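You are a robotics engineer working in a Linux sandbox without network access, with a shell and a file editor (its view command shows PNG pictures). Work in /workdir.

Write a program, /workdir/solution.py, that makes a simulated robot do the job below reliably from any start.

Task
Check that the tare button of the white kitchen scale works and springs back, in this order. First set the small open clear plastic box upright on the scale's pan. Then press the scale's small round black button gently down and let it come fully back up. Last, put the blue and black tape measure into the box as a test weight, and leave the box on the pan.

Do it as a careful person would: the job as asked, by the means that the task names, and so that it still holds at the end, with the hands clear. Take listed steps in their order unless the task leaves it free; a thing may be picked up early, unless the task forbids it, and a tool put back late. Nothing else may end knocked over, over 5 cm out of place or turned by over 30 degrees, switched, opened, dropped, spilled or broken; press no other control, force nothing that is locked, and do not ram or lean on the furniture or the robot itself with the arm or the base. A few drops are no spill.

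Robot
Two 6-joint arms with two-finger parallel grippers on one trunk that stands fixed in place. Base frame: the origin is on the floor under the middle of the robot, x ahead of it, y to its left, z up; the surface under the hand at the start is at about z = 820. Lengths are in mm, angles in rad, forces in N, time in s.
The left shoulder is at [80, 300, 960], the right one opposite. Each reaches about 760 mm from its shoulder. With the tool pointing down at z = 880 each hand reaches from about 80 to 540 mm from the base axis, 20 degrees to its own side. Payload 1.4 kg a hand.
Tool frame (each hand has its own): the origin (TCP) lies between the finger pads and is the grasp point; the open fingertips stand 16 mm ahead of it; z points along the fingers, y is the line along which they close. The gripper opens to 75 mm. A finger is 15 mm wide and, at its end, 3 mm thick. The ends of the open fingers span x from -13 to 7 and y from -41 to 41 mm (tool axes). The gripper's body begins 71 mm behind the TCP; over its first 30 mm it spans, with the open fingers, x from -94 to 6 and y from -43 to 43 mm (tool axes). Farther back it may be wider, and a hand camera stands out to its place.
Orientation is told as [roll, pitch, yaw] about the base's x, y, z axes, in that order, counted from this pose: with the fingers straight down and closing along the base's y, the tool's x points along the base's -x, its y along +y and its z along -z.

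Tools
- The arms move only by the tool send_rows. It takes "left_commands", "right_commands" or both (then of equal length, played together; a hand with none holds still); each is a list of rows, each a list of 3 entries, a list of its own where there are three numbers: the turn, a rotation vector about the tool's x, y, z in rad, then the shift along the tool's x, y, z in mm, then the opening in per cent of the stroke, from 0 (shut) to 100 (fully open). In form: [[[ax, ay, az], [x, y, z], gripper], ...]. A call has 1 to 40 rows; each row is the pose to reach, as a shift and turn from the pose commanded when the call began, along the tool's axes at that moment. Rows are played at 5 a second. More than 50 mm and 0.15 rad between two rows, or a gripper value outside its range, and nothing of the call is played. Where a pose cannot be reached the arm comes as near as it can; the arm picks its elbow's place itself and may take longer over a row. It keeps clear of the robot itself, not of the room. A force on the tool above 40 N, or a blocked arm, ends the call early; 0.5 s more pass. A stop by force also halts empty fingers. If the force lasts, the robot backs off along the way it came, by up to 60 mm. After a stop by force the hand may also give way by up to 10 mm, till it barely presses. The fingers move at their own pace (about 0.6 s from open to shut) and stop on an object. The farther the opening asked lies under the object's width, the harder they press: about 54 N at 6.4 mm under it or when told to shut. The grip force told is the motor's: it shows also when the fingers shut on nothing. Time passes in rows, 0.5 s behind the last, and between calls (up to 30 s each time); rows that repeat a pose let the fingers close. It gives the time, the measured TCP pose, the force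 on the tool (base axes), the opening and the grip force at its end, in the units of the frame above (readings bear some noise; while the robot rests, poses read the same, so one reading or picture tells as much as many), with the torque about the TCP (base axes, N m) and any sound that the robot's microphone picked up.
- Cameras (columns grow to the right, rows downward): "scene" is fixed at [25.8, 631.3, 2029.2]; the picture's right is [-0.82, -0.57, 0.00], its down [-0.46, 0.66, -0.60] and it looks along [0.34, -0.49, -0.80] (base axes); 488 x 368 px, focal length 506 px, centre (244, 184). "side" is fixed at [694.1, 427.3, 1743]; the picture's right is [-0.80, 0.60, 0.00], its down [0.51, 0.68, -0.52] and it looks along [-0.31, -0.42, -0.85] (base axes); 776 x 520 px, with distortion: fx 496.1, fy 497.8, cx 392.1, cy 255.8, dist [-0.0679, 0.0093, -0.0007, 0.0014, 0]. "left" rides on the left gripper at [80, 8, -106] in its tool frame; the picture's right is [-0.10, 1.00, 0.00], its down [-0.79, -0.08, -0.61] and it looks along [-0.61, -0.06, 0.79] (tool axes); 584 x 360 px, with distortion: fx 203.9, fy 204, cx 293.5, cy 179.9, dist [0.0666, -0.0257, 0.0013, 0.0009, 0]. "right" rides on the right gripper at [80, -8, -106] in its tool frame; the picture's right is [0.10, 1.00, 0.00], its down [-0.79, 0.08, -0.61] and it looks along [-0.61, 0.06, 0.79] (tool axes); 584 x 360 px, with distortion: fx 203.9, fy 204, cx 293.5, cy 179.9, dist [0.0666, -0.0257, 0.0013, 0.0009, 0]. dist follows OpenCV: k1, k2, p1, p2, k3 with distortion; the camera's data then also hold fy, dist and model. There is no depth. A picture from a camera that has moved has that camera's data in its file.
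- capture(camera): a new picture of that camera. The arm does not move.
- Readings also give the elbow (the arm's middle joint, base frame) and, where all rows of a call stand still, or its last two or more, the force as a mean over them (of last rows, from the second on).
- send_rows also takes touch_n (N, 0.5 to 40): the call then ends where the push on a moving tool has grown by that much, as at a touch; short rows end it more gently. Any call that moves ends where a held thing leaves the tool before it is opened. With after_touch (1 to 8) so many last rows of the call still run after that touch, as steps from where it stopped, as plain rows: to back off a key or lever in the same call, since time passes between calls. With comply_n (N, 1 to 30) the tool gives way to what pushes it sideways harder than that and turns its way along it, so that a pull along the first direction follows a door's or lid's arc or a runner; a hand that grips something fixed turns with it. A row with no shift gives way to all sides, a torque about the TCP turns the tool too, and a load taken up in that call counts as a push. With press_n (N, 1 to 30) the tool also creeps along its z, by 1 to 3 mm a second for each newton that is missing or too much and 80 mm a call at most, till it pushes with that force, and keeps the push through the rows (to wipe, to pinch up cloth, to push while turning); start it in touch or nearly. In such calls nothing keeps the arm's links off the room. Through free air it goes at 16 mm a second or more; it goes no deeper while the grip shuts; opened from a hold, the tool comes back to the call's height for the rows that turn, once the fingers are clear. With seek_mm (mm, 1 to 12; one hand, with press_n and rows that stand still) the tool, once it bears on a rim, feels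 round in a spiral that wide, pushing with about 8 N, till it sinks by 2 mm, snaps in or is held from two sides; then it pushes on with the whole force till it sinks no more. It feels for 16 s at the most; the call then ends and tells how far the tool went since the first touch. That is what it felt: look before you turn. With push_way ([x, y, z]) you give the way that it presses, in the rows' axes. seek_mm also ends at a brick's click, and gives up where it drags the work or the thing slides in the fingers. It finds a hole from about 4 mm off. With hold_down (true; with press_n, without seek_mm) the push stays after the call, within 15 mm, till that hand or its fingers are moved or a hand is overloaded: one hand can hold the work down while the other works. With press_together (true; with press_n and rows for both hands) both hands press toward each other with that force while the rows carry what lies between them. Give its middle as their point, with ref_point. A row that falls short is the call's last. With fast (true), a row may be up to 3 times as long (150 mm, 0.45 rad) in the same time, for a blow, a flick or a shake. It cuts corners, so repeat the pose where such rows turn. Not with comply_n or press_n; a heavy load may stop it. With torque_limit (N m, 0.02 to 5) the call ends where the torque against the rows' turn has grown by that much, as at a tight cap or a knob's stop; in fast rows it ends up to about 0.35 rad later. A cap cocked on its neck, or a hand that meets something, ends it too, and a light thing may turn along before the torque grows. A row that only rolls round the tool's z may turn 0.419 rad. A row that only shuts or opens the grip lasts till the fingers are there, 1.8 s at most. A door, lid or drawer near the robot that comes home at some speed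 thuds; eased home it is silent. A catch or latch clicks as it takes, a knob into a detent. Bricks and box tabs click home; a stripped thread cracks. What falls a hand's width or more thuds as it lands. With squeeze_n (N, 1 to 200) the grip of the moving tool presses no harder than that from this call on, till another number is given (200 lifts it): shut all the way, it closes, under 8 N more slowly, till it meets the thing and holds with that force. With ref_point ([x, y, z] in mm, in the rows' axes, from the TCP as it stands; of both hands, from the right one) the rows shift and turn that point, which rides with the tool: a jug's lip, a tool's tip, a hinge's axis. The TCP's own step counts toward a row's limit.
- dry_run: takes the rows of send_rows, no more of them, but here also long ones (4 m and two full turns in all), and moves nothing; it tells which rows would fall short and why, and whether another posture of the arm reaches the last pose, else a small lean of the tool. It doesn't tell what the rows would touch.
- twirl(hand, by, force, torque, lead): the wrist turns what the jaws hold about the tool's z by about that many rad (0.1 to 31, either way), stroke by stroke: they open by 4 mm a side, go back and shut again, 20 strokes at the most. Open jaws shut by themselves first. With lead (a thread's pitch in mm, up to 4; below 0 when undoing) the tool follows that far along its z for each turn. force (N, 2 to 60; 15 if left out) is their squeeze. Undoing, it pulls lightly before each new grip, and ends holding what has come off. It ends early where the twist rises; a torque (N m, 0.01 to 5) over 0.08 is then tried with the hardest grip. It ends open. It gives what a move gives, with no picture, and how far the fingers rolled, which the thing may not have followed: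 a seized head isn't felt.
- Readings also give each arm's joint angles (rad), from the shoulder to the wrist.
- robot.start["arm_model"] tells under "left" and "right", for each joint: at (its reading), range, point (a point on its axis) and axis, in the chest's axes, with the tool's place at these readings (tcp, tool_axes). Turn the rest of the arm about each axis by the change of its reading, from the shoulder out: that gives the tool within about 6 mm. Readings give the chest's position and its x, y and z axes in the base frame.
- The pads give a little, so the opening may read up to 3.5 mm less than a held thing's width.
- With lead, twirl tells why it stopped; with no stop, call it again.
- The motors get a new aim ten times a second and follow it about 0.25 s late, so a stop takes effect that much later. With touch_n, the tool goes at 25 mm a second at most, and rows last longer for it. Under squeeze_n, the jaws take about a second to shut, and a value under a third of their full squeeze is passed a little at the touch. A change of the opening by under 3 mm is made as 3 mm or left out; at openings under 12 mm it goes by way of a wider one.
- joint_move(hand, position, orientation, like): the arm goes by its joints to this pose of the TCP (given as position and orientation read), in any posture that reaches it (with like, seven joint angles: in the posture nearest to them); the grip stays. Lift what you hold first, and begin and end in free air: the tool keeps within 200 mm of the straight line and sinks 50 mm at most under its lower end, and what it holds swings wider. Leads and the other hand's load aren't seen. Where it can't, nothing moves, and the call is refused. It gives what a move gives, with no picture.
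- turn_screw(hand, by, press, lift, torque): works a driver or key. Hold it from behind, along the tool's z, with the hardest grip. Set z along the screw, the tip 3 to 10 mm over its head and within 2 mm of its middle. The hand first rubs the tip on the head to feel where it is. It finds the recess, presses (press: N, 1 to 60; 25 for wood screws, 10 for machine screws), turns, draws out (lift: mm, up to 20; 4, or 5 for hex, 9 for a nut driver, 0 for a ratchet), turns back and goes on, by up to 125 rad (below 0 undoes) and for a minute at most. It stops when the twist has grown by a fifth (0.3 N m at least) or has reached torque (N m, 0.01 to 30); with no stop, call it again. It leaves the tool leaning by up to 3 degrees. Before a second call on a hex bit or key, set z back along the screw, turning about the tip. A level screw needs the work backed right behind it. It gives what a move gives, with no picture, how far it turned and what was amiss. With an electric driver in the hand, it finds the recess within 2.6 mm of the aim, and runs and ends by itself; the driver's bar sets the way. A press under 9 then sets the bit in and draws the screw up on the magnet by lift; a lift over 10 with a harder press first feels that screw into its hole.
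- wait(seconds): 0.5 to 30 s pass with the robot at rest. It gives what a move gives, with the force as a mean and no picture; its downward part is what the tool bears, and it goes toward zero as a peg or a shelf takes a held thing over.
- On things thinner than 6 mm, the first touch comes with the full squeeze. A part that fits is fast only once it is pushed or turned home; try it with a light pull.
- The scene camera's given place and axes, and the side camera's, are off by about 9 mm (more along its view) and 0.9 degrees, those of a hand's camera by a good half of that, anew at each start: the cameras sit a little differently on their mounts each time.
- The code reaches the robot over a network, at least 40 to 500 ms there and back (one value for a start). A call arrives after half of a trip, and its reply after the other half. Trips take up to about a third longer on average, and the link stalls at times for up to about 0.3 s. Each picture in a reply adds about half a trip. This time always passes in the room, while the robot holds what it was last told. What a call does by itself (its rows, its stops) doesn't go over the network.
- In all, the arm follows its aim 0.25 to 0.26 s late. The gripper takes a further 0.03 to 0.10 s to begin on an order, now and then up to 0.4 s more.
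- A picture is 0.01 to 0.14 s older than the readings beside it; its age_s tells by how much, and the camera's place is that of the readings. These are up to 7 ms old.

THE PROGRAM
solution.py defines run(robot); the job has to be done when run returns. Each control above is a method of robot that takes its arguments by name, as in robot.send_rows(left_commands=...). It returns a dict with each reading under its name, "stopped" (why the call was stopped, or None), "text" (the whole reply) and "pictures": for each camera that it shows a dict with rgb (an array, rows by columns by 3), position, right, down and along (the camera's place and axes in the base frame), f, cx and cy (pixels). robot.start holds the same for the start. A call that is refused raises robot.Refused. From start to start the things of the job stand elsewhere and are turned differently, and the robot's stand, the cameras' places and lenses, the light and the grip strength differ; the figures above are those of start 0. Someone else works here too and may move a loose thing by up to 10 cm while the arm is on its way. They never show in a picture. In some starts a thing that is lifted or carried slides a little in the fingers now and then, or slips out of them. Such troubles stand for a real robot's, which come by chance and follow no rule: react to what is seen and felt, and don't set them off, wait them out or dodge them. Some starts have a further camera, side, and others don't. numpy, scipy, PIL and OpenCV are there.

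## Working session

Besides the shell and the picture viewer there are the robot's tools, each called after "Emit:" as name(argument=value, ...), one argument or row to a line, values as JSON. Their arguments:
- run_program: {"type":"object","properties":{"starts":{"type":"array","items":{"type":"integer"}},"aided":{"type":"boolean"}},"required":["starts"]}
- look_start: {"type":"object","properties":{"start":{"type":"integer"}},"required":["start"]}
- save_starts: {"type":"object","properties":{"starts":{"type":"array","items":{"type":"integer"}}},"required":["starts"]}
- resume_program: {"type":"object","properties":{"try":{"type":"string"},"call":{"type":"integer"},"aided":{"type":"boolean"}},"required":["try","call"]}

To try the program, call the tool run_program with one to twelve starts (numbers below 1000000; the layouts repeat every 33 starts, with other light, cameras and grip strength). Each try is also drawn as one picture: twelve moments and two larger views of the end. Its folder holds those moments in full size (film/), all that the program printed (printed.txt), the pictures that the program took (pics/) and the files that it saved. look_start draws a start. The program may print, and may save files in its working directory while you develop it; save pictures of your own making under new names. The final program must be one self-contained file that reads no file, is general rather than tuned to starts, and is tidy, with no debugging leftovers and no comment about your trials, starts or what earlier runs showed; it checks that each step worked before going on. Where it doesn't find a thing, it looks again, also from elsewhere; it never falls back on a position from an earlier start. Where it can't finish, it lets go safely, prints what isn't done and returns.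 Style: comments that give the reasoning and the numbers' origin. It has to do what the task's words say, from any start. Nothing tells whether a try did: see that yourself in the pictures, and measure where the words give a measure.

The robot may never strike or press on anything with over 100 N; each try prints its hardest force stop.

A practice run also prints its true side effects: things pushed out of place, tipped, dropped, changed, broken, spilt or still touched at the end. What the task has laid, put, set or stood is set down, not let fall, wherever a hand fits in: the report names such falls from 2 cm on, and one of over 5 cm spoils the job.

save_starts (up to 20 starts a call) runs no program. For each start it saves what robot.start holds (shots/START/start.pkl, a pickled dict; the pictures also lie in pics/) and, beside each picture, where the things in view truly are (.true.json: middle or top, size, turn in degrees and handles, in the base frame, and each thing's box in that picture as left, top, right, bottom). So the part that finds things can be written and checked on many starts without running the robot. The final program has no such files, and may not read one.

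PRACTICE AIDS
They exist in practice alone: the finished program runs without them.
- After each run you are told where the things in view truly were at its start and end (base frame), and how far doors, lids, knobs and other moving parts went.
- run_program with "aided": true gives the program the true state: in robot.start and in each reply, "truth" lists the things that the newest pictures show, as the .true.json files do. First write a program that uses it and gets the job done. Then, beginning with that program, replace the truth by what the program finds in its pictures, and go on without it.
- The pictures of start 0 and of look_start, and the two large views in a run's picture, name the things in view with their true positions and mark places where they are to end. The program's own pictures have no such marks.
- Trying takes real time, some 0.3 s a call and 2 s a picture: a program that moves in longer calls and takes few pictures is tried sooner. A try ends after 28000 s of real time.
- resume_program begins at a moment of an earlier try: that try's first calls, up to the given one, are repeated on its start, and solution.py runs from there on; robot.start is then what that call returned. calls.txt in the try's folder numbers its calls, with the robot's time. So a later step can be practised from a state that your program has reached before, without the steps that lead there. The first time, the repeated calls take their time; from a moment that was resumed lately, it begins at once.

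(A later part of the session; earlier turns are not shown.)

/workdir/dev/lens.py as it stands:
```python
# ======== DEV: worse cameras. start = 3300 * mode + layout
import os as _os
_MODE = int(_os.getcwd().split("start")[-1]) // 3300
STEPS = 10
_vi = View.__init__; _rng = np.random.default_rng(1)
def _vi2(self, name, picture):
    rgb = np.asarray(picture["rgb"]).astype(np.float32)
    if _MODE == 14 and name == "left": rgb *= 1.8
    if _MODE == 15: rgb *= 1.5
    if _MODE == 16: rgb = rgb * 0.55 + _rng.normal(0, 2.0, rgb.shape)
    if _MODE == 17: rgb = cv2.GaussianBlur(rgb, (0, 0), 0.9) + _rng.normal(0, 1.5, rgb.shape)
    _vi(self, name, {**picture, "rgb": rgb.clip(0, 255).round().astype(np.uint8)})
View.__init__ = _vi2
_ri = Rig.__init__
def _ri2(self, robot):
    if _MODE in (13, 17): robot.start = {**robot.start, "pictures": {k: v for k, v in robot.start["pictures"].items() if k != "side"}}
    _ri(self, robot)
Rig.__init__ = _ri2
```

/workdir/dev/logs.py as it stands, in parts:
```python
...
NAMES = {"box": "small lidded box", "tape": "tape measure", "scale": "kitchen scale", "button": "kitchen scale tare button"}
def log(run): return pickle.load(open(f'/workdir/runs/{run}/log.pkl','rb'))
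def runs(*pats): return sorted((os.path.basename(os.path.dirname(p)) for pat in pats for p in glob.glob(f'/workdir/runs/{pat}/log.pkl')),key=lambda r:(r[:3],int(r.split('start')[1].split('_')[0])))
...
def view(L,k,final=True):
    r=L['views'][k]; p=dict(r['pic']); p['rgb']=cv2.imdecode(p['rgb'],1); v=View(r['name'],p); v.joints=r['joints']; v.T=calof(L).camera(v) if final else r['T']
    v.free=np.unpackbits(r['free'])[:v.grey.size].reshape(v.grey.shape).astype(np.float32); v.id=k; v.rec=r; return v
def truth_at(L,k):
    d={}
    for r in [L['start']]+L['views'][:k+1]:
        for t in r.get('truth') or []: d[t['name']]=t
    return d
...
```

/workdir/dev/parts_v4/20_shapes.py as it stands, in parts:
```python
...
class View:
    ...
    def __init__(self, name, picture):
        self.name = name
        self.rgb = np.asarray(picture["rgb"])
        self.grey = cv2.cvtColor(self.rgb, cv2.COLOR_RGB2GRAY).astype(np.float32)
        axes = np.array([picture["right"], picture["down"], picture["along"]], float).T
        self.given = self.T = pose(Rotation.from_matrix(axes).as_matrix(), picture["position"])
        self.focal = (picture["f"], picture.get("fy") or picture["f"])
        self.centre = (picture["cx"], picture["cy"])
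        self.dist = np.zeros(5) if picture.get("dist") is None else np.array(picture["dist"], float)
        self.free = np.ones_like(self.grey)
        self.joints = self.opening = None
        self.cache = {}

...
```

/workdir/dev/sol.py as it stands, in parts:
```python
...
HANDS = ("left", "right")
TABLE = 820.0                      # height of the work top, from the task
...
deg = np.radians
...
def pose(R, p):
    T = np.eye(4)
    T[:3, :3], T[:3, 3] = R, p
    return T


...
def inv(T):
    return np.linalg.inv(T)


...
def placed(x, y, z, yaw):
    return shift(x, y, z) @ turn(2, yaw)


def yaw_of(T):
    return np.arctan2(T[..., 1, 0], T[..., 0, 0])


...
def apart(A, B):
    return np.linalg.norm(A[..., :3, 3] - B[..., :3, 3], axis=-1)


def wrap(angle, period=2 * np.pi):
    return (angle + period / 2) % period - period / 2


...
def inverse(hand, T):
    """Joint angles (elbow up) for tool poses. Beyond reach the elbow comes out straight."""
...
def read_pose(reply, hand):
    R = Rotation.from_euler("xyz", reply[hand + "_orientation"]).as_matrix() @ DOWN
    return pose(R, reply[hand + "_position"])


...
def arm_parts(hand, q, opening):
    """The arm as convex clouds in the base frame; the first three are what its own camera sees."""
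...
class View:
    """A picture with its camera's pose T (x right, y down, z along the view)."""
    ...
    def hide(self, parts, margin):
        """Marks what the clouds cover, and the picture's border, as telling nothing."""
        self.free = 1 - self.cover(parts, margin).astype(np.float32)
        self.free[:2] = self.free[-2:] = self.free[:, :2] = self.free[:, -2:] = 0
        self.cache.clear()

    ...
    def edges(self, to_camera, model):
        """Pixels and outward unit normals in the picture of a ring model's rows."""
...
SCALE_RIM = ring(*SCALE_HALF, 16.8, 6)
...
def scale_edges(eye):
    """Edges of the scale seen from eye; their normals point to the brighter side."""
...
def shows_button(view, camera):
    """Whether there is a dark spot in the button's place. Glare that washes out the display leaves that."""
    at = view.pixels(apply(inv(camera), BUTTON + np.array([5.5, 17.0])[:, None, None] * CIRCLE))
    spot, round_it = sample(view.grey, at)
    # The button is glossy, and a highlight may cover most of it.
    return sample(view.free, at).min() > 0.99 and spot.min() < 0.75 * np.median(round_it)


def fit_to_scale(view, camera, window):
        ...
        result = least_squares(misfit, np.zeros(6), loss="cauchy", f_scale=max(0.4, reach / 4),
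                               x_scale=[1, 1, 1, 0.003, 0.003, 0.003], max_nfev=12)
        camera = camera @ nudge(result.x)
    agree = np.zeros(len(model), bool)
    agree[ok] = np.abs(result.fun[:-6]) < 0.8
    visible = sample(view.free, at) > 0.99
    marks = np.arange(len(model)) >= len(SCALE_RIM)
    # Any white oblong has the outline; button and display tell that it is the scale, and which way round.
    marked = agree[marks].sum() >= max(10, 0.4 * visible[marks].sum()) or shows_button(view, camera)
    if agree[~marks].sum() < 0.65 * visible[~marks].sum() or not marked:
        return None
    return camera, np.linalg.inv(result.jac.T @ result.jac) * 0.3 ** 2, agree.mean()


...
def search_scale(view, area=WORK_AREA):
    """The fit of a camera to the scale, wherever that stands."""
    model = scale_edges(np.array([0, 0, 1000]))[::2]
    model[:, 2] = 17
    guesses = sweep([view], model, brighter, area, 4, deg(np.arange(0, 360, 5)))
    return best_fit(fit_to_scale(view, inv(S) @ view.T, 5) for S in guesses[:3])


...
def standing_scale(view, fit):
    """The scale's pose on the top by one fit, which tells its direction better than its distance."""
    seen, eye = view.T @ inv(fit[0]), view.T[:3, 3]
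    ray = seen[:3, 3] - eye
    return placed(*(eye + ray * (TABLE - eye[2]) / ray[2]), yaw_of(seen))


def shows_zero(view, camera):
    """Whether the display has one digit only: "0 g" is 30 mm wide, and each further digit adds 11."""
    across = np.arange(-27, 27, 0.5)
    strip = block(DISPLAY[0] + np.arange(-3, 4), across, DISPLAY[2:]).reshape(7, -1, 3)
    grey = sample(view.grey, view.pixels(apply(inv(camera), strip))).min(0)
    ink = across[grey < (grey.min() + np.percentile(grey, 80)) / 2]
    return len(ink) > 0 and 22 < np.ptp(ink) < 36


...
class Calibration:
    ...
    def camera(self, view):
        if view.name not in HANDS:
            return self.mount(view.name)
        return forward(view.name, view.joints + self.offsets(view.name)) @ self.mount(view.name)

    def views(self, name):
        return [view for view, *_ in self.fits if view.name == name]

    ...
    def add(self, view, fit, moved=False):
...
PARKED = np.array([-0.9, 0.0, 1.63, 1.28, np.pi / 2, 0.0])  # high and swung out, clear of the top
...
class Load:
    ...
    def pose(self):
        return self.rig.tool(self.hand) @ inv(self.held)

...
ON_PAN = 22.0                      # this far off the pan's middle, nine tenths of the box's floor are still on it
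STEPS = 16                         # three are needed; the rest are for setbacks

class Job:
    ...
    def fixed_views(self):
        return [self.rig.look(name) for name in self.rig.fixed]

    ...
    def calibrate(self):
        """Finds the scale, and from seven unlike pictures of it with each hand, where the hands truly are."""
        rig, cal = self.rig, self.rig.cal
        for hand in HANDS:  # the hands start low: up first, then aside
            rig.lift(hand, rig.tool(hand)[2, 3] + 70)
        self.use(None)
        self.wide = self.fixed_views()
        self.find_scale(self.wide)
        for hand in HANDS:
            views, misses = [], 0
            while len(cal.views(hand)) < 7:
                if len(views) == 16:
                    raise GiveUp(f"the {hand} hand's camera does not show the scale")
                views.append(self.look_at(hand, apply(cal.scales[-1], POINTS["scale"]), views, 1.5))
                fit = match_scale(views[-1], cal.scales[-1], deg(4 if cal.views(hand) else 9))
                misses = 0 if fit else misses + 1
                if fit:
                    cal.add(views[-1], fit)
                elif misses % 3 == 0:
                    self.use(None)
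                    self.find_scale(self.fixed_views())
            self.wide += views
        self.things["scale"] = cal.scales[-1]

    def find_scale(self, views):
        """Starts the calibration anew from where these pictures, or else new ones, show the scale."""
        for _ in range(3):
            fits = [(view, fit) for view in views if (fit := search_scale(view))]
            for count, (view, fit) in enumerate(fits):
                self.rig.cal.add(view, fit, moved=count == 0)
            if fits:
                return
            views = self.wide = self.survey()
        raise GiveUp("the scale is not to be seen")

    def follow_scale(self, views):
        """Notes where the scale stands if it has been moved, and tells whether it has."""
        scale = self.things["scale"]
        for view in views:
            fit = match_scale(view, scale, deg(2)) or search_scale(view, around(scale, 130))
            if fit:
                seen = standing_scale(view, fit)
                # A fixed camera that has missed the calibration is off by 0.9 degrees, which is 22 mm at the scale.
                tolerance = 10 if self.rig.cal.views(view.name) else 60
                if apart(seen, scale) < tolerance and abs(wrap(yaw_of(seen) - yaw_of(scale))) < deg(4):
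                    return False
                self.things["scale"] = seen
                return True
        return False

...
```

Emit:
run_program(
  starts=[419,420,421,422,423,425,426,427,428,429],
)

```text
start 419: the program ran to its end; ended at 369 s after 178 calls; force stops 0; side effects: none; picture: runs/031_start419/film.png
truly, at the start (base frame, mm): small lidded box middle [532.0, -323.0, 850.0], turned -128.0 degrees; kitchen scale pan top [565.0, -30.0, 838.0], turned -90.0 degrees; kitchen scale tare button middle [461.0, -85.0, 839.0], slid to -0.0 (shut 0.0, open 2.0); tape measure middle [656.0, 251.0, 853.0], turned 122.0 degrees; marker pen middle [517.0, 400.0, 829.0], turned 90.0 degrees; thread cone middle [745.0, 215.0, 879.0], turned 90.0 degrees; thread cone middle [745.0, 405.0, 879.0], turned 90.0 degrees; kitchen scale middle [547.0, -30.0, 829.0], turned -90.0 degrees; thread cone middle [770.0, 320.0, 879.0], turned 90.0 degrees; thread cone middle [770.0, 130.0, 879.0], turned 90.0 degrees; desk lamp middle [651.0, -710.0, 1048.0], turned -70.0 degrees
truly, at the end (base frame, mm): small lidded box middle [571.0, -25.0, 868.0], turned 170.0 degrees; kitchen scale pan top [565.0, -30.0, 838.0], turned -90.0 degrees; kitchen scale tare button middle [461.0, -85.0, 839.0], slid to -0.0 (shut 0.0, open 2.0); tape measure middle [573.0, -27.0, 875.0], turned 170.0 degrees; marker pen middle [517.0, 400.0, 829.0], turned 90.0 degrees
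truly, parts that move: kitchen scale tare button slides from 0 (shut) to 2 (open) mm: -0 at the start, -0 to 2 on the way, -0 at the end; top packing chest drawer slides from 0 (shut) to 368 (open) mm: 0 at the start, 0 to 0 on the way, 0 at the end
The tare button sprang back, and the display shows zero.
Done: the box is on the pan, tared, with the tape measure in it.

start 420: the program ran to its end; ended at 520 s after 224 calls; force stops 0; side effects: none; picture: runs/031_start420/film.png
truly, at the start (base frame, mm): small lidded box middle [424.0, -174.0, 850.0], turned 105.0 degrees; kitchen scale pan top [555.0, 20.0, 838.0], turned -90.0 degrees; kitchen scale tare button middle [451.0, -35.0, 839.0], slid to -0.0 (shut 0.0, open 2.0); tape measure middle [630.0, 205.0, 853.0], turned 42.0 degrees; marker pen middle [507.0, 450.0, 829.0], turned 90.0 degrees; kitchen scale middle [537.0, 20.0, 829.0], turned -90.0 degrees; thread cone middle [745.0, 265.0, 879.0], turned 90.0 degrees; top packing chest drawer middle [535.0, -50.0, 644.0], slid to 0.0 (shut 0.0, open 368.0); thread cone middle [770.0, 370.0, 879.0], turned 90.0 degrees; thread cone middle [745.0, 455.0, 879.0], turned 90.0 degrees; glass storage jar middle [767.0, -180.0, 886.0], turned 90.0 degrees; lid middle [767.0, -180.0, 954.0], turned 90.0 degrees; thread cone middle [770.0, 180.0, 879.0], turned 90.0 degrees; desk lamp cord middle [779.0, -427.0, 848.0]; wide funnel middle [727.0, -20.0, 857.0], turned 90.0 degrees; desk lamp plug middle [838.0, -380.0, 980.0], turned -90.0 degrees
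truly, at the end (base frame, mm): small lidded box middle [554.0, 23.0, 868.0], turned -180.0 degrees; kitchen scale pan top [555.0, 20.0, 838.0], turned -90.0 degrees; kitchen scale tare button middle [451.0, -35.0, 839.0], slid to -0.0 (shut 0.0, open 2.0); tape measure middle [554.0, 25.0, 875.0], turned -1.0 degrees; marker pen middle [507.0, 450.0, 829.0], turned 90.0 degrees
truly, parts that move: kitchen scale tare button slides from 0 (shut) to 2 (open) mm: -0 at the start, -0 to 2 on the way, -0 at the end; top packing chest drawer slides from 0 (shut) to 368 (open) mm: 0 at the start, 0 to 0 on the way, 0 at the end
Looking again, because the box has slid to the fingertips.
The tare button sprang back, and the display shows zero.
Done: the box is on the pan, tared, with the tape measure in it.

start 421: the program ran to its end; ended at 419 s after 201 calls; force stops 0; side effects: none; picture: runs/031_start421/film.png
truly, at the start (base frame, mm): small lidded box middle [544.0, -374.0, 850.0], turned 87.0 degrees; kitchen scale pan top [568.0, -25.0, 838.0], turned -90.0 degrees; kitchen scale tare button middle [464.0, -80.0, 839.0], slid to -0.0 (shut 0.0, open 2.0); tape measure middle [482.0, 137.0, 853.0], turned 105.0 degrees; marker pen middle [520.0, 405.0, 829.0], turned 90.0 degrees; kitchen scale middle [550.0, -25.0, 829.0], turned -90.0 degrees; thread cone middle [795.0, 265.0, 879.0], turned 90.0 degrees; thread cone middle [795.0, 455.0, 879.0], turned 90.0 degrees; thread cone middle [820.0, 370.0, 879.0], turned 90.0 degrees; thread cone middle [820.0, 180.0, 879.0], turned 90.0 degrees
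truly, at the end (base frame, mm): small lidded box middle [566.0, -25.0, 868.0], turned 140.0 degrees; kitchen scale pan top [568.0, -25.0, 838.0], turned -90.0 degrees; kitchen scale tare button middle [464.0, -80.0, 839.0], slid to -0.0 (shut 0.0, open 2.0); tape measure middle [564.0, -25.0, 875.0], turned 138.0 degrees; marker pen middle [520.0, 405.0, 829.0], turned 90.0 degrees
truly, parts that move: kitchen scale tare button slides from 0 (shut) to 2 (open) mm: -0 at the start, -0 to 2 on the way, -0 at the end; top packing chest drawer slides from 0 (shut) to 368 (open) mm: 0 at the start, 0 to 0 on the way, 0 at the end; desk lamp switch slides from 0 (shut) to 2 (open) mm: -0 at the start, -0 to -0 on the way, -0 at the end; right packing chest door turns from 0 (shut) to 108 (open) degrees: 0 at the start, 0 to 0 on the way, 0 at the end
Looking again, because the box seems to have been moved.
The tare button sprang back, and the display shows zero.
Done: the box is on the pan, tared, with the tape measure in it.

start 422: the program ran to its end; ended at 425 s after 171 calls; force stops 0; side effects: none; picture: runs/031_start422/film.png
truly, at the start (base frame, mm): small lidded box middle [563.0, -213.0, 850.0], turned 55.0 degrees; kitchen scale pan top [618.0, -6.0, 838.0], turned -90.0 degrees; kitchen scale tare button middle [514.0, -61.0, 839.0], slid to -0.0 (shut 0.0, open 2.0); tape measure middle [501.0, 151.0, 853.0], turned 175.0 degrees; marker pen middle [570.0, 424.0, 829.0], turned 90.0 degrees; kitchen scale middle [600.0, -6.0, 829.0], turned -90.0 degrees; glass storage jar middle [830.0, -206.0, 886.0], turned 90.0 degrees; thread cone middle [845.0, 315.0, 879.0], turned 90.0 degrees; lid middle [830.0, -206.0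, 954.0], turned 90.0 degrees
truly, at the end (base frame, mm): small lidded box middle [627.0, -9.0, 868.0], turned -11.0 degrees; kitchen scale pan top [618.0, -6.0, 838.0], turned -90.0 degrees; kitchen scale tare button middle [514.0, -61.0, 839.0], slid to -0.0 (shut 0.0, open 2.0); tape measure middle [626.0, -8.0, 875.0], turned 170.0 degrees; marker pen middle [570.0, 424.0, 829.0], turned 90.0 degrees
truly, parts that move: kitchen scale tare button slides from 0 (shut) to 2 (open) mm: -0 at the start, -0 to 2 on the way, -0 at the end; top packing chest drawer slides from 0 (shut) to 368 (open) mm: 0 at the start, 0 to 0 on the way, 0 at the end
The tare button sprang back, and the display shows zero.
Done: the box is on the pan, tared, with the tape measure in it.

start 423: the program ran to its end; ended at 451 s after 175 calls; force stops 0; side effects: none; picture: runs/031_start423/film.png
truly, at the start (base frame, mm): small lidded box middle [671.0, -211.0, 850.0], turned -143.0 degrees; kitchen scale pan top [605.0, 20.0, 838.0], turned -90.0 degrees; kitchen scale tare button middle [501.0, -35.0, 839.0], slid to -0.0 (shut 0.0, open 2.0); tape measure middle [536.0, 152.0, 853.0], turned -152.0 degrees; marker pen middle [557.0, 450.0, 829.0], turned 90.0 degrees; kitchen scale middle [587.0, 20.0, 829.0], turned -90.0 degrees; top packing chest drawer middle [585.0, -50.0, 644.0], slid to 0.0 (shut 0.0, open 368.0); thread cone middle [795.0, 265.0, 879.0], turned 90.0 degrees; thread cone middle [795.0, 455.0, 879.0], turned 90.0 degrees; thread cone middle [820.0, 370.0, 879.0], turned 90.0 degrees; thread cone middle [820.0, 180.0, 879.0], turned 90.0 degrees; glass storage jar middle [817.0, -180.0, 886.0], turned 90.0 degrees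; lid middle [817.0, -180.0, 954.0], turned 90.0 degrees
truly, at the end (base frame, mm): small lidded box middle [605.0, 20.0, 868.0], turned -130.0 degrees; kitchen scale pan top [605.0, 20.0, 838.0], turned -90.0 degrees; kitchen scale tare button middle [501.0, -35.0, 839.0], slid to -0.0 (shut 0.0, open 2.0); tape measure middle [605.0, 23.0, 875.0], turned -133.0 degrees; marker pen middle [557.0, 450.0, 829.0], turned 90.0 degrees
truly, parts that move: kitchen scale tare button slides from 0 (shut) to 2 (open) mm: -0 at the start, -0 to 2 on the way, -0 at the end; top packing chest drawer slides from 0 (shut) to 368 (open) mm: 0 at the start, 0 to 0 on the way, 0 at the end
The tare button sprang back, and the display shows zero.
Done: the box is on the pan, tared, with the tape measure in it.

start 425: the program ran to its end; ended at 421 s after 214 calls; force stops 0; side effects: none; picture: runs/031_start425/film.png
truly, at the start (base frame, mm): small lidded box middle [598.0, -283.0, 850.0], turned -79.0 degrees; kitchen scale pan top [521.0, 20.0, 838.0], turned -90.0 degrees; kitchen scale tare button middle [417.0, -35.0, 839.0], slid to -0.0 (shut 0.0, open 2.0); tape measure middle [524.0, 242.0, 853.0], turned 114.0 degrees; marker pen middle [473.0, 450.0, 829.0], turned 90.0 degrees; kitchen scale middle [503.0, 20.0, 829.0], turned -90.0 degrees; glass storage jar middle [733.0, -180.0, 886.0], turned 90.0 degrees; lid middle [733.0, -180.0, 954.0], turned 90.0 degrees; top packing chest drawer middle [585.0, -50.0, 644.0], slid to 0.0 (shut 0.0, open 368.0); thread cone middle [795.0, 265.0, 879.0], turned 90.0 degrees; wide funnel middle [693.0, -20.0, 857.0], turned 90.0 degrees; thread cone middle [795.0, 455.0, 879.0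], turned 90.0 degrees; thread cone middle [820.0, 370.0, 879.0], turned 90.0 degrees; thread cone middle [820.0, 180.0, 879.0], turned 90.0 degrees; desk lamp cord middle [829.0, -427.0, 848.0]
truly, at the end (base frame, mm): small lidded box middle [521.0, 22.0, 868.0], turned -40.0 degrees; kitchen scale pan top [521.0, 20.0, 838.0], turned -90.0 degrees; kitchen scale tare button middle [417.0, -35.0, 839.0], slid to -0.0 (shut 0.0, open 2.0); tape measure middle [525.0, 19.0, 875.0], turned 140.0 degrees; marker pen middle [473.0, 450.0, 829.0], turned 90.0 degrees
truly, parts that move: kitchen scale tare button slides from 0 (shut) to 2 (open) mm: -0 at the start, -0 to 2 on the way, -0 at the end; top packing chest drawer slides from 0 (shut) to 368 (open) mm: 0 at the start, 0 to 0 on the way, 0 at the end
The tare button sprang back, and the display shows zero.
Looking again, because the left arm stopped: stopped in row 7 (left hand): the held thing left the tool; the commanded pose is now the measured one.
Done: the box is on the pan, tared, with the tape measure in it.

start 426: the program ran to its end; ended at 392 s after 175 calls; force stops 0; side effects: none; picture: runs/031_start426/film.png
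truly, at the start (base frame, mm): small lidded box middle [630.0, -211.0, 850.0], turned -175.0 degrees; kitchen scale pan top [618.0, -18.0, 838.0], turned -90.0 degrees; kitchen scale tare button middle [514.0, -73.0, 839.0], slid to -0.0 (shut 0.0, open 2.0); tape measure middle [519.0, 223.0, 853.0], turned 22.0 degrees; marker pen middle [570.0, 412.0, 829.0], turned 90.0 degrees; kitchen scale middle [600.0, -18.0, 829.0], turned -90.0 degrees; top packing chest drawer middle [635.0, -50.0, 644.0], slid to 0.0 (shut 0.0, open 368.0); glass storage jar middle [830.0, -218.0, 886.0], turned 90.0 degrees; lid middle [830.0, -218.0, 954.0], turned 90.0 degrees
truly, at the end (base frame, mm): small lidded box middle [616.0, -17.0, 868.0], turned 160.0 degrees; kitchen scale pan top [618.0, -18.0, 838.0], turned -90.0 degrees; kitchen scale tare button middle [514.0, -73.0, 839.0], slid to -0.0 (shut 0.0, open 2.0); tape measure middle [617.0, -19.0, 875.0], turned -19.0 degrees; marker pen middle [570.0, 412.0, 829.0], turned 90.0 degrees
truly, parts that move: kitchen scale tare button slides from 0 (shut) to 2 (open) mm: -0 at the start, -0 to 2 on the way, -0 at the end; top packing chest drawer slides from 0 (shut) to 368 (open) mm: 0 at the start, 0 to 0 on the way, 0 at the end
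The tare button sprang back, and the display shows zero.
Done: the box is on the pan, tared, with the tape measure in it.

start 427: the program ran to its end; ended at 383 s after 182 calls; force stops 0; side effects: none; picture: runs/031_start427/film.png
truly, at the start (base frame, mm): small lidded box middle [613.0, -160.0, 850.0], turned 91.0 degrees; kitchen scale pan top [518.0, 65.0, 838.0], turned -90.0 degrees; kitchen scale tare button middle [414.0, 10.0, 839.0], slid to -0.0 (shut 0.0, open 2.0); tape measure middle [419.0, 303.0, 853.0], turned 101.0 degrees; marker pen middle [470.0, 495.0, 829.0], turned 90.0 degrees; kitchen scale middle [500.0, 65.0, 829.0], turned -90.0 degrees; thread cone middle [745.0, 265.0, 879.0], turned 90.0 degrees; glass storage jar middle [730.0, -135.0, 886.0], turned 90.0 degrees; top packing chest drawer middle [535.0, -50.0, 644.0], slid to 0.0 (shut 0.0, open 368.0); lid middle [730.0, -135.0, 954.0], turned 90.0 degrees; thread cone middle [770.0, 370.0, 879.0], turned 90.0 degrees; thread cone middle [745.0, 455.0, 879.0], turned 90.0 degrees; thread cone middle [770.0, 180.0, 879.0], turned 90.0 degrees; desk lamp cord middle [779.0, -427.0, 848.0]; wide funnel middle [690.0, 25.0, 857.0], turned 90.0 degrees; desk lamp plug middle [838.0, -380.0, 980.0], turned -90.0 degrees
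truly, at the end (base frame, mm): small lidded box middle [520.0, 75.0, 868.0], turned 99.0 degrees; kitchen scale pan top [518.0, 65.0, 838.0], turned -90.0 degrees; kitchen scale tare button middle [414.0, 10.0, 839.0], slid to -0.0 (shut 0.0, open 2.0); tape measure middle [511.0, 81.0, 875.0], turned 99.0 degrees; marker pen middle [470.0, 495.0, 829.0], turned 90.0 degrees
truly, parts that move: kitchen scale tare button slides from 0 (shut) to 2 (open) mm: -0 at the start, -0 to 2 on the way, -0 at the end; top packing chest drawer slides from 0 (shut) to 368 (open) mm: 0 at the start, 0 to 0 on the way, 0 at the end
The tare button sprang back, and the display shows zero.
Done: the box is on the pan, tared, with the tape measure in it.

start 428: the program ran to its end; ended at 119 s after 55 calls; force stops 0; side effects: none; picture: runs/031_start428/film.png
truly, at the start (base frame, mm): small lidded box middle [607.0, -395.0, 850.0], turned -175.0 degrees; kitchen scale pan top [618.0, -82.0, 838.0], turned -90.0 degrees; kitchen scale tare button middle [514.0, -137.0, 839.0], slid to -0.0 (shut 0.0, open 2.0); tape measure middle [575.0, 124.0, 853.0], turned 1.0 degrees; marker pen middle [570.0, 348.0, 829.0], turned 90.0 degrees; kitchen scale middle [600.0, -82.0, 829.0], turned -90.0 degrees; thread cone middle [845.0, 265.0, 879.0], turned 90.0 degrees
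truly, at the end (base frame, mm): small lidded box middle [607.0, -395.0, 850.0], turned -175.0 degrees; kitchen scale pan top [618.0, -82.0, 838.0], turned -90.0 degrees; kitchen scale tare button middle [514.0, -137.0, 839.0], slid to -0.0 (shut 0.0, open 2.0); tape measure middle [575.0, 124.0, 853.0], turned 1.0 degrees; marker pen middle [570.0, 348.0, 829.0], turned 90.0 degrees
truly, parts that move: kitchen scale tare button slides from 0 (shut) to 2 (open) mm: -0 at the start, -0 to -0 on the way, -0 at the end; top packing chest drawer slides from 0 (shut) to 368 (open) mm: 0 at the start, 0 to 0 on the way, 0 at the end
Not finished, because the left hand's camera does not show the scale: the box is not on the pan; the button has not been pressed; the tape measure is not in the box.

start 429: the program ran to its end; ended at 421 s after 197 calls; force stops 0; side effects: none; picture: runs/031_start429/film.png
truly, at the start (base frame, mm): small lidded box middle [534.0, -248.0, 850.0], turned -111.0 degrees; kitchen scale pan top [525.0, 70.0, 838.0], turned -90.0 degrees; kitchen scale tare button middle [421.0, 15.0, 839.0], slid to -0.0 (shut 0.0, open 2.0); tape measure middle [542.0, 339.0, 853.0], turned -75.0 degrees; marker pen middle [477.0, 500.0, 829.0], turned 90.0 degrees; kitchen scale middle [507.0, 70.0, 829.0], turned -90.0 degrees; glass storage jar middle [737.0, -130.0, 886.0], turned 90.0 degrees; lid middle [737.0, -130.0, 954.0], turned 90.0 degrees; thread cone middle [795.0, 315.0, 879.0], turned 90.0 degrees; wide funnel middle [697.0, 30.0, 857.0], turned 90.0 degrees; top packing chest drawer middle [585.0, 0.0, 644.0], slid to 0.0 (shut 0.0, open 368.0); thread cone middle [820.0, 230.0, 879.0], turned 90.0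 degrees; desk lamp cord middle [829.0, -377.0, 848.0]; thread cone middle [820.0, 420.0, 879.0], turned 90.0 degrees; thread cone middle [795.0, 505.0, 879.0], turned 90.0 degrees
truly, at the end (base frame, mm): small lidded box middle [526.0, 73.0, 868.0], turned -80.0 degrees; kitchen scale pan top [525.0, 70.0, 838.0], turned -90.0 degrees; kitchen scale tare button middle [421.0, 15.0, 839.0], slid to -0.0 (shut 0.0, open 2.0); tape measure middle [522.0, 76.0, 875.0], turned -75.0 degrees; marker pen middle [477.0, 500.0, 829.0], turned 90.0 degrees
truly, parts that move: kitchen scale tare button slides from 0 (shut) to 2 (open) mm: -0 at the start, -0 to 2 on the way, -0 at the end; top packing chest drawer slides from 0 (shut) to 368 (open) mm: 0 at the start, 0 to 0 on the way, 0 at the end
The tare button sprang back, and the display shows zero.
Done: the box is on the pan, tared, with the tape measure in it.
```

```bash
cd /workdir/runs/031_start428/pics; ls *.png | tr '\n' ' '; python - <<'EOF'
import cv2,glob,numpy as np
fs=sorted(glob.glob('*_left.png'))[1:9]+sorted(glob.glob('*_scene.png'))[1:3]+sorted(glob.glob('*_side.png'))[1:3]
ims=[cv2.putText(cv2.resize(cv2.imread(f),(389,240),interpolation=cv2.INTER_AREA),f[:-4],(4,18),0,0.6,(0,255,255),2) for f in fs]
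cv2.imwrite('/tmp/m.png',np.vstack([np.hstack(ims[i:i+4]) for i in range(0,12,4)]))
EOF
```

```text
000_left.png 000_right.png 000_scene.png 000_side.png 008_scene.png 009_side.png 012_left.png 014_left.png 017_left.png 020_scene.png 021_side.png 024_left.png 026_left.png 029_left.png 032_scene.png 033_side.png 036_left.png 038_left.png 041_left.png 043_scene.png 044_side.png 046_left.png 049_left.png 051_left.png 054_scene.png 055_side.png 058_left.png 061_left.png 063_left.png 066_scene.png 067_side.png 069_left.png 
```

View /tmp/m.png

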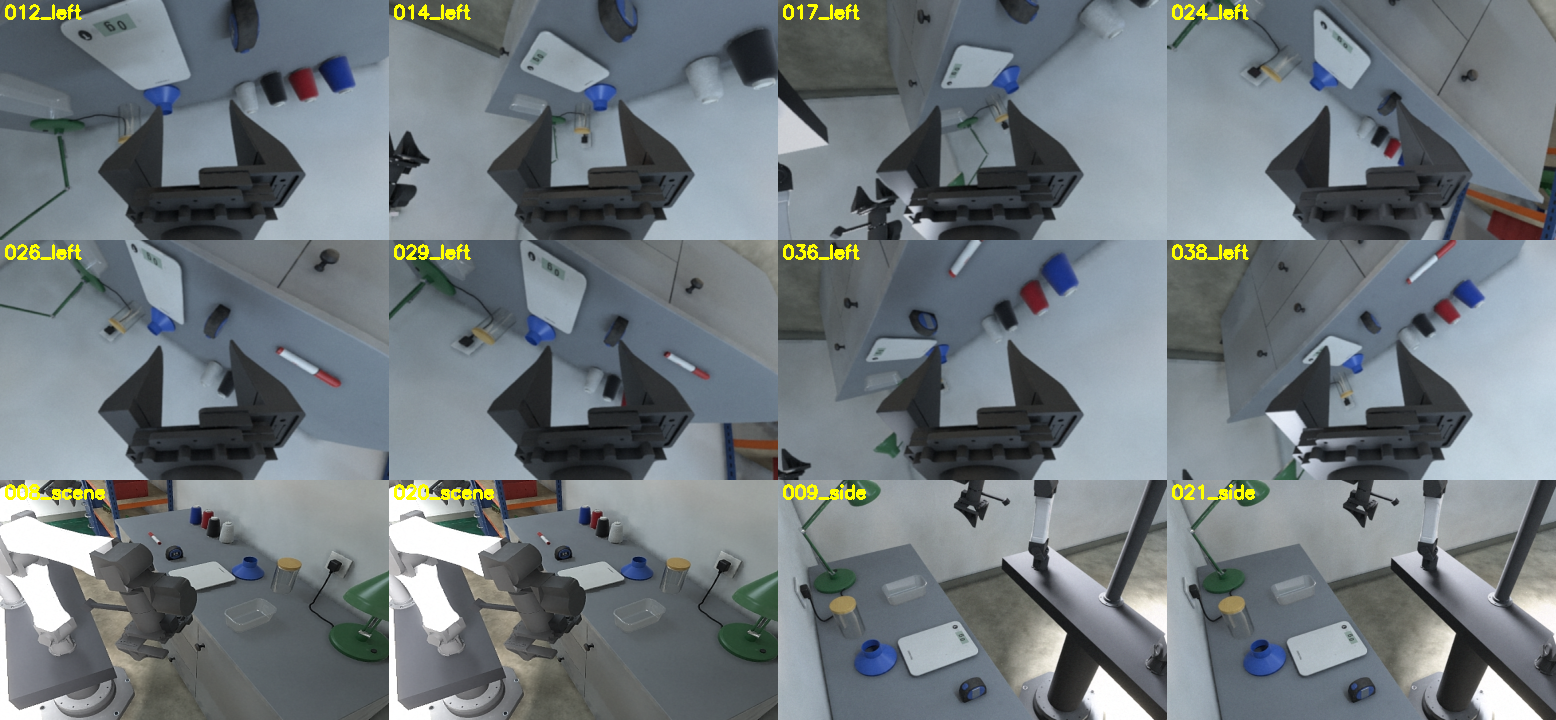

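```bash
cd /workdir/dev && export OMP_NUM_THREADS=1 && cat > r4.py <<'EOF'
import sys,glob,json,cv2,numpy as np
np.set_printoptions(precision=2,suppress=True,linewidth=200)
src=open('sol.py').read().replace("    if agree[~marks].sum() <","    print('   rim',agree[~marks].sum(),visible[~marks].sum(),'marks',agree[marks].sum(),visible[marks].sum(),'button',shows_button(view,camera),'at',(view.T@inv(camera))[:3,3],np.degrees(yaw_of(view.T@inv(camera))))\n    if agree[~marks].sum() <")
G={}; exec(src,G); globals().update(G)
def load(f):
    p=json.load(open(f[:-4]+'.json')); p['rgb']=cv2.imread(f)[...,::-1].copy(); return p
ims=[]
for f in ('008_scene','009_side'):
    v=View(f[4:],load(f'../runs/031_start428/pics/{f}.png'))
    v.hide(arm_parts('left',PARKED,75)+arm_parts('right',PARKED,75),5)
    print(f); fit=search_scale(v); print(' ->',fit and ((v.T@inv(fit[0]))[:3,3],np.degrees(yaw_of(v.T@inv(fit[0]))),fit[2]))
    im=cv2.resize((v.rgb*(0.6+0.4*v.free[...,None])).astype(np.uint8)[...,::-1],None,fx=2,fy=2)
    if fit:
        for p in v.edges(inv(fit[0]),scale_edges(fit[0][:3,3]))[0]: cv2.circle(im,tuple((2*p+.5).round().astype(int).tolist()),1,(0,0,255),-1)
    ims.append(im)
cv2.imwrite('/tmp/m.png',ims[0][100:500,200:900])
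EOF
python r4.py
```

```text
008_scene
   rim 79 79 marks 3 46 button False at [601.36 -69.85 823.56] 179.74004778150726
   rim 54 83 marks 19 46 button True at [ 599.69 -129.09  856.19] 87.20962640105519
   rim 78 78 marks 1 46 button False at [599.49 -72.71 826.14] 179.5362708013195
 -> (array([ 599.69, -129.09,  856.19]), np.float64(87.20962640105519), np.float64(0.43452380952380953))
009_side
   rim 122 122 marks 44 46 button True at [591.64 -86.26 821.05] -0.1506220483870654
   rim 62 122 marks 13 46 button False at [627.95 -83.63 824.12] 179.24962834463827
   rim 89 122 marks 1 46 button False at [ 566.12 -102.93  800.67] -179.61811304744737
 -> (array([591.64, -86.26, 821.05]), np.float64(-0.1506220483870654), np.float64(0.9880952380952381))
```

View /tmp/m.png

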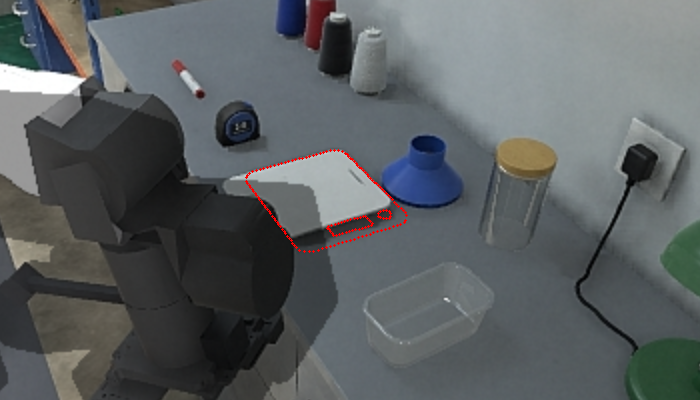

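```bash
cd /workdir/dev && export OMP_NUM_THREADS=1 && grep -n "\.T = \|\.given" sol.py solution_v2.py; python - <<'EOF'
def sub(f, a, b):
    p = f"parts/{f}"; s = open(p).read(); assert s.count(a) == 1, (f, a, s.count(a)); open(p, "w").write(s.replace(a, b))
sub("30_scale.py", '''    marked = agree[marks].sum() >= max(10, 0.4 * visible[marks].sum()) or shows_button(view, camera)
    if agree[~marks].sum() < 0.65 * visible[~marks].sum() or not marked:
        return None
''', '''    marked = agree.sum() >= 0.7 * visible.sum() and agree[marks].sum() >= max(10, 0.4 * visible[marks].sum())
    glaring = agree[~marks].sum() >= 0.85 * len(SCALE_RIM) and shows_button(view, camera)
    if not (marked or glaring):
        return None
''')
sub("30_scale.py", '''def shows_zero(view, camera):
''', '''def same_place(A, B, tolerance):
    return apart(A, B) < tolerance and abs(wrap(yaw_of(A) - yaw_of(B))) < deg(4)


def shows_zero(view, camera):
''')
sub("70_job.py", '''        """Starts the calibration anew from where these pictures, or else new ones, show the scale."""
        for _ in range(3):
            fits = [(view, fit) for view in views if (fit := search_scale(view))]
            for count, (view, fit) in enumerate(fits):
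                self.rig.cal.add(view, fit, moved=count == 0)
''', '''        """Takes the scale to stand where the clearest of these pictures, or else of new ones, shows it."""
        cal = self.rig.cal
        for _ in range(3):
            fits = [(view, fit) for view in views if (fit := search_scale(view))]
            for count, (view, fit) in enumerate(sorted(fits, key=lambda pair: -pair[1][2])):
                if count == 0 or same_place(standing_scale(view, fit), cal.scales[-1], UNCALIBRATED):
                    cal.add(view, fit, moved=count == 0)
''')
sub("70_job.py", "self.find_scale(self.fixed_views())", "self.find_scale(views[-3:] + self.fixed_views())")
sub("70_job.py", '''                # A fixed camera that has missed the calibration is off by 0.9 degrees, which is 22 mm at the scale.
                tolerance = 10 if self.rig.cal.views(view.name) else 60
                if apart(seen, scale) < tolerance and abs(wrap(yaw_of(seen) - yaw_of(scale))) < deg(4):
''', '''                if same_place(seen, scale, 10 if self.rig.cal.views(view.name) else UNCALIBRATED):
''')
sub("70_job.py", '''STEPS = 16 ''', '''UNCALIBRATED = 60.0                # how far a camera may then misplace the scale: 0.9 degrees alone are 22 mm
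STEPS = 16 ''')
sub("70_job.py", '''        self.things["scale"] = cal.scales[-1]
''', '''        self.things["scale"] = cal.scales[-1]
        for view in self.wide:
            view.T = cal.camera(view)
''')
EOF
./build.sh none; cat > r5.py <<'EOF'
# search_scale on uncalibrated views of logged runs and on all saved start pictures: hits and false fits
from logs import *
def judge(v,S):
    f=search_scale(v)
    if not f: return 0
    T=standing_scale(v,f)
    if apart(T,S)<75 and abs(wrap(yaw_of(T)-yaw_of(S)))<deg(10): return 1
    print('FALSE',tag,v.name,T[:2,3],np.degrees(yaw_of(T)),f[2],flush=True); return -1
R=[]
if sys.argv[1]=='hand':
    for run in runs('019*','020*','029*'):
        L=log(run); s=truth_at(L,30)[NAMES['scale']]; S=placed(*s['centre'][:2],TABLE,0)
        for k in range(2,30,3):
            v=view(L,k,False); v.T=v.given; tag=(run,k)
            R.append(('calibrate' in v.rec['stack'],judge(v,S)))
else:
    for d in sorted(glob.glob('../shots/*')):
        st=pickle.load(open(d+'/start.pkl','rb')); tag=d
        tr=[t for f in glob.glob(d+'/pics/*.true.json') for t in (lambda j: j if isinstance(j,list) else j.get('things',j.get('truth')))(json.load(open(f))) if t['name']=='kitchen scale']
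        if not tr: continue
        S=placed(*tr[0]['centre'][:2],TABLE,0)
        for n in ('scene','side'):
            v=View(n,st['pictures'][n]); v.hide([p for h in HANDS for p in arm_parts(h,inverse(h,read_pose(st,h)),75)],5)
            R.append((n=='scene',judge(v,S)))
R=np.array(R)
for a in (1,0): print(sys.argv[1],a,[(R[R[:,0]==a,1]==c).sum() for c in (1,0,-1)])
EOF
(timeout 560 python r5.py hand > r5h.txt 2>&1 &); timeout 560 python r5.py fixed; sleep 5; cat r5h.txt
```

```text
sol.py:263:        self.given = self.T = pose(Rotation.from_matrix(axes).as_matrix(), picture["position"])
sol.py:1170:        self.cal = Calibration({name: inv(read_pose(self.now, name)) @ view.given if name in HANDS else view.given
sol.py:1279:        view.T = self.cal.camera(view)
solution_v2.py:251:        self.given = self.T = pose(Rotation.from_matrix(axes).as_matrix(), picture["position"])
solution_v2.py:1056:        self.cal = Calibration({name: inv(read_pose(self.now, name)) @ view.given if name in HANDS else view.given
solution_v2.py:1163:        view.T = self.cal.camera(view)
fixed 1 [np.int64(128), np.int64(9), np.int64(0)]
fixed 0 [np.int64(123), np.int64(14), np.int64(0)]
Traceback (most recent call last):
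  File "/workdir/dev/r5.py", line 14, in <module>
    v=view(L,k,False); v.T=v.given; tag=(run,k)
  File "/workdir/dev/logs.py", line 10, in view
    r=L['views'][k]; p=dict(r['pic']); p['rgb']=cv2.imdecode(p['rgb'],1); v=View(r['name'],p); v.joints=r['joints']; v.T=calof(L).camera(v) if final else r['T']
      ~~~~~~~~~~^^^
IndexError: list index out of range
```

```bash
cd /workdir/dev && export OMP_NUM_THREADS=1 && sed -i "s/for k in range(2,30,3):/for k in range(2,min(30,len(L['views'])),3):/" r5.py && (python r4.py > r4.txt 2>&1 &) ; timeout 570 python r5.py hand; grep -- '->' r4.txt
```

```text
hand 1 [np.int64(133), np.int64(8), np.int64(0)]
hand 0 [np.int64(21), np.int64(114), np.int64(0)]
 -> None
 -> (array([591.64, -86.26, 821.05]), np.float64(-0.1506220483870654), np.float64(0.9880952380952381))
```

```bash
cd /workdir/dev && python - <<'EOF'
def sub(f, a, b):
    p = f; s = open(p).read(); assert s.count(a) == 1, (f, a, s.count(a)); open(p, "w").write(s.replace(a, b))
sub("parts/20_shapes.py", "self.given = self.T = pose(", "self.T = pose(")
sub("parts/20_shapes.py", "self.joints = self.opening = None", "self.joints = None")
sub("parts/60_rig.py", "inv(read_pose(self.now, name)) @ view.given if name in HANDS else view.given", "inv(read_pose(self.now, name)) @ view.T if name in HANDS else view.T")
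sub("logs.py", "v.joints=r['joints'];", "v.given=v.T; v.joints=r['joints'];")
sub("lens.py", "STEPS = 10\n", "STEPS = 10\nif _os.getcwd().endswith('start428'): _MODE = 13\n")
sub("lens.py", "    _vi(self, name,", "    if _MODE == 18 and name not in HANDS: rgb = 100 + _rng.normal(0, 2.0, rgb.shape)\n    _vi(self, name,")
sub("lens.py", "in (13, 17)", "in (13, 17, 18)")
EOF
grep -n "\.opening" parts/*.py | grep -v "self.opening\[" ; ./build.sh log.py lens.py
```

```text
parts/60_rig.py:16:        self.opening = dict.fromkeys(HANDS, STROKE)  # as ordered
```

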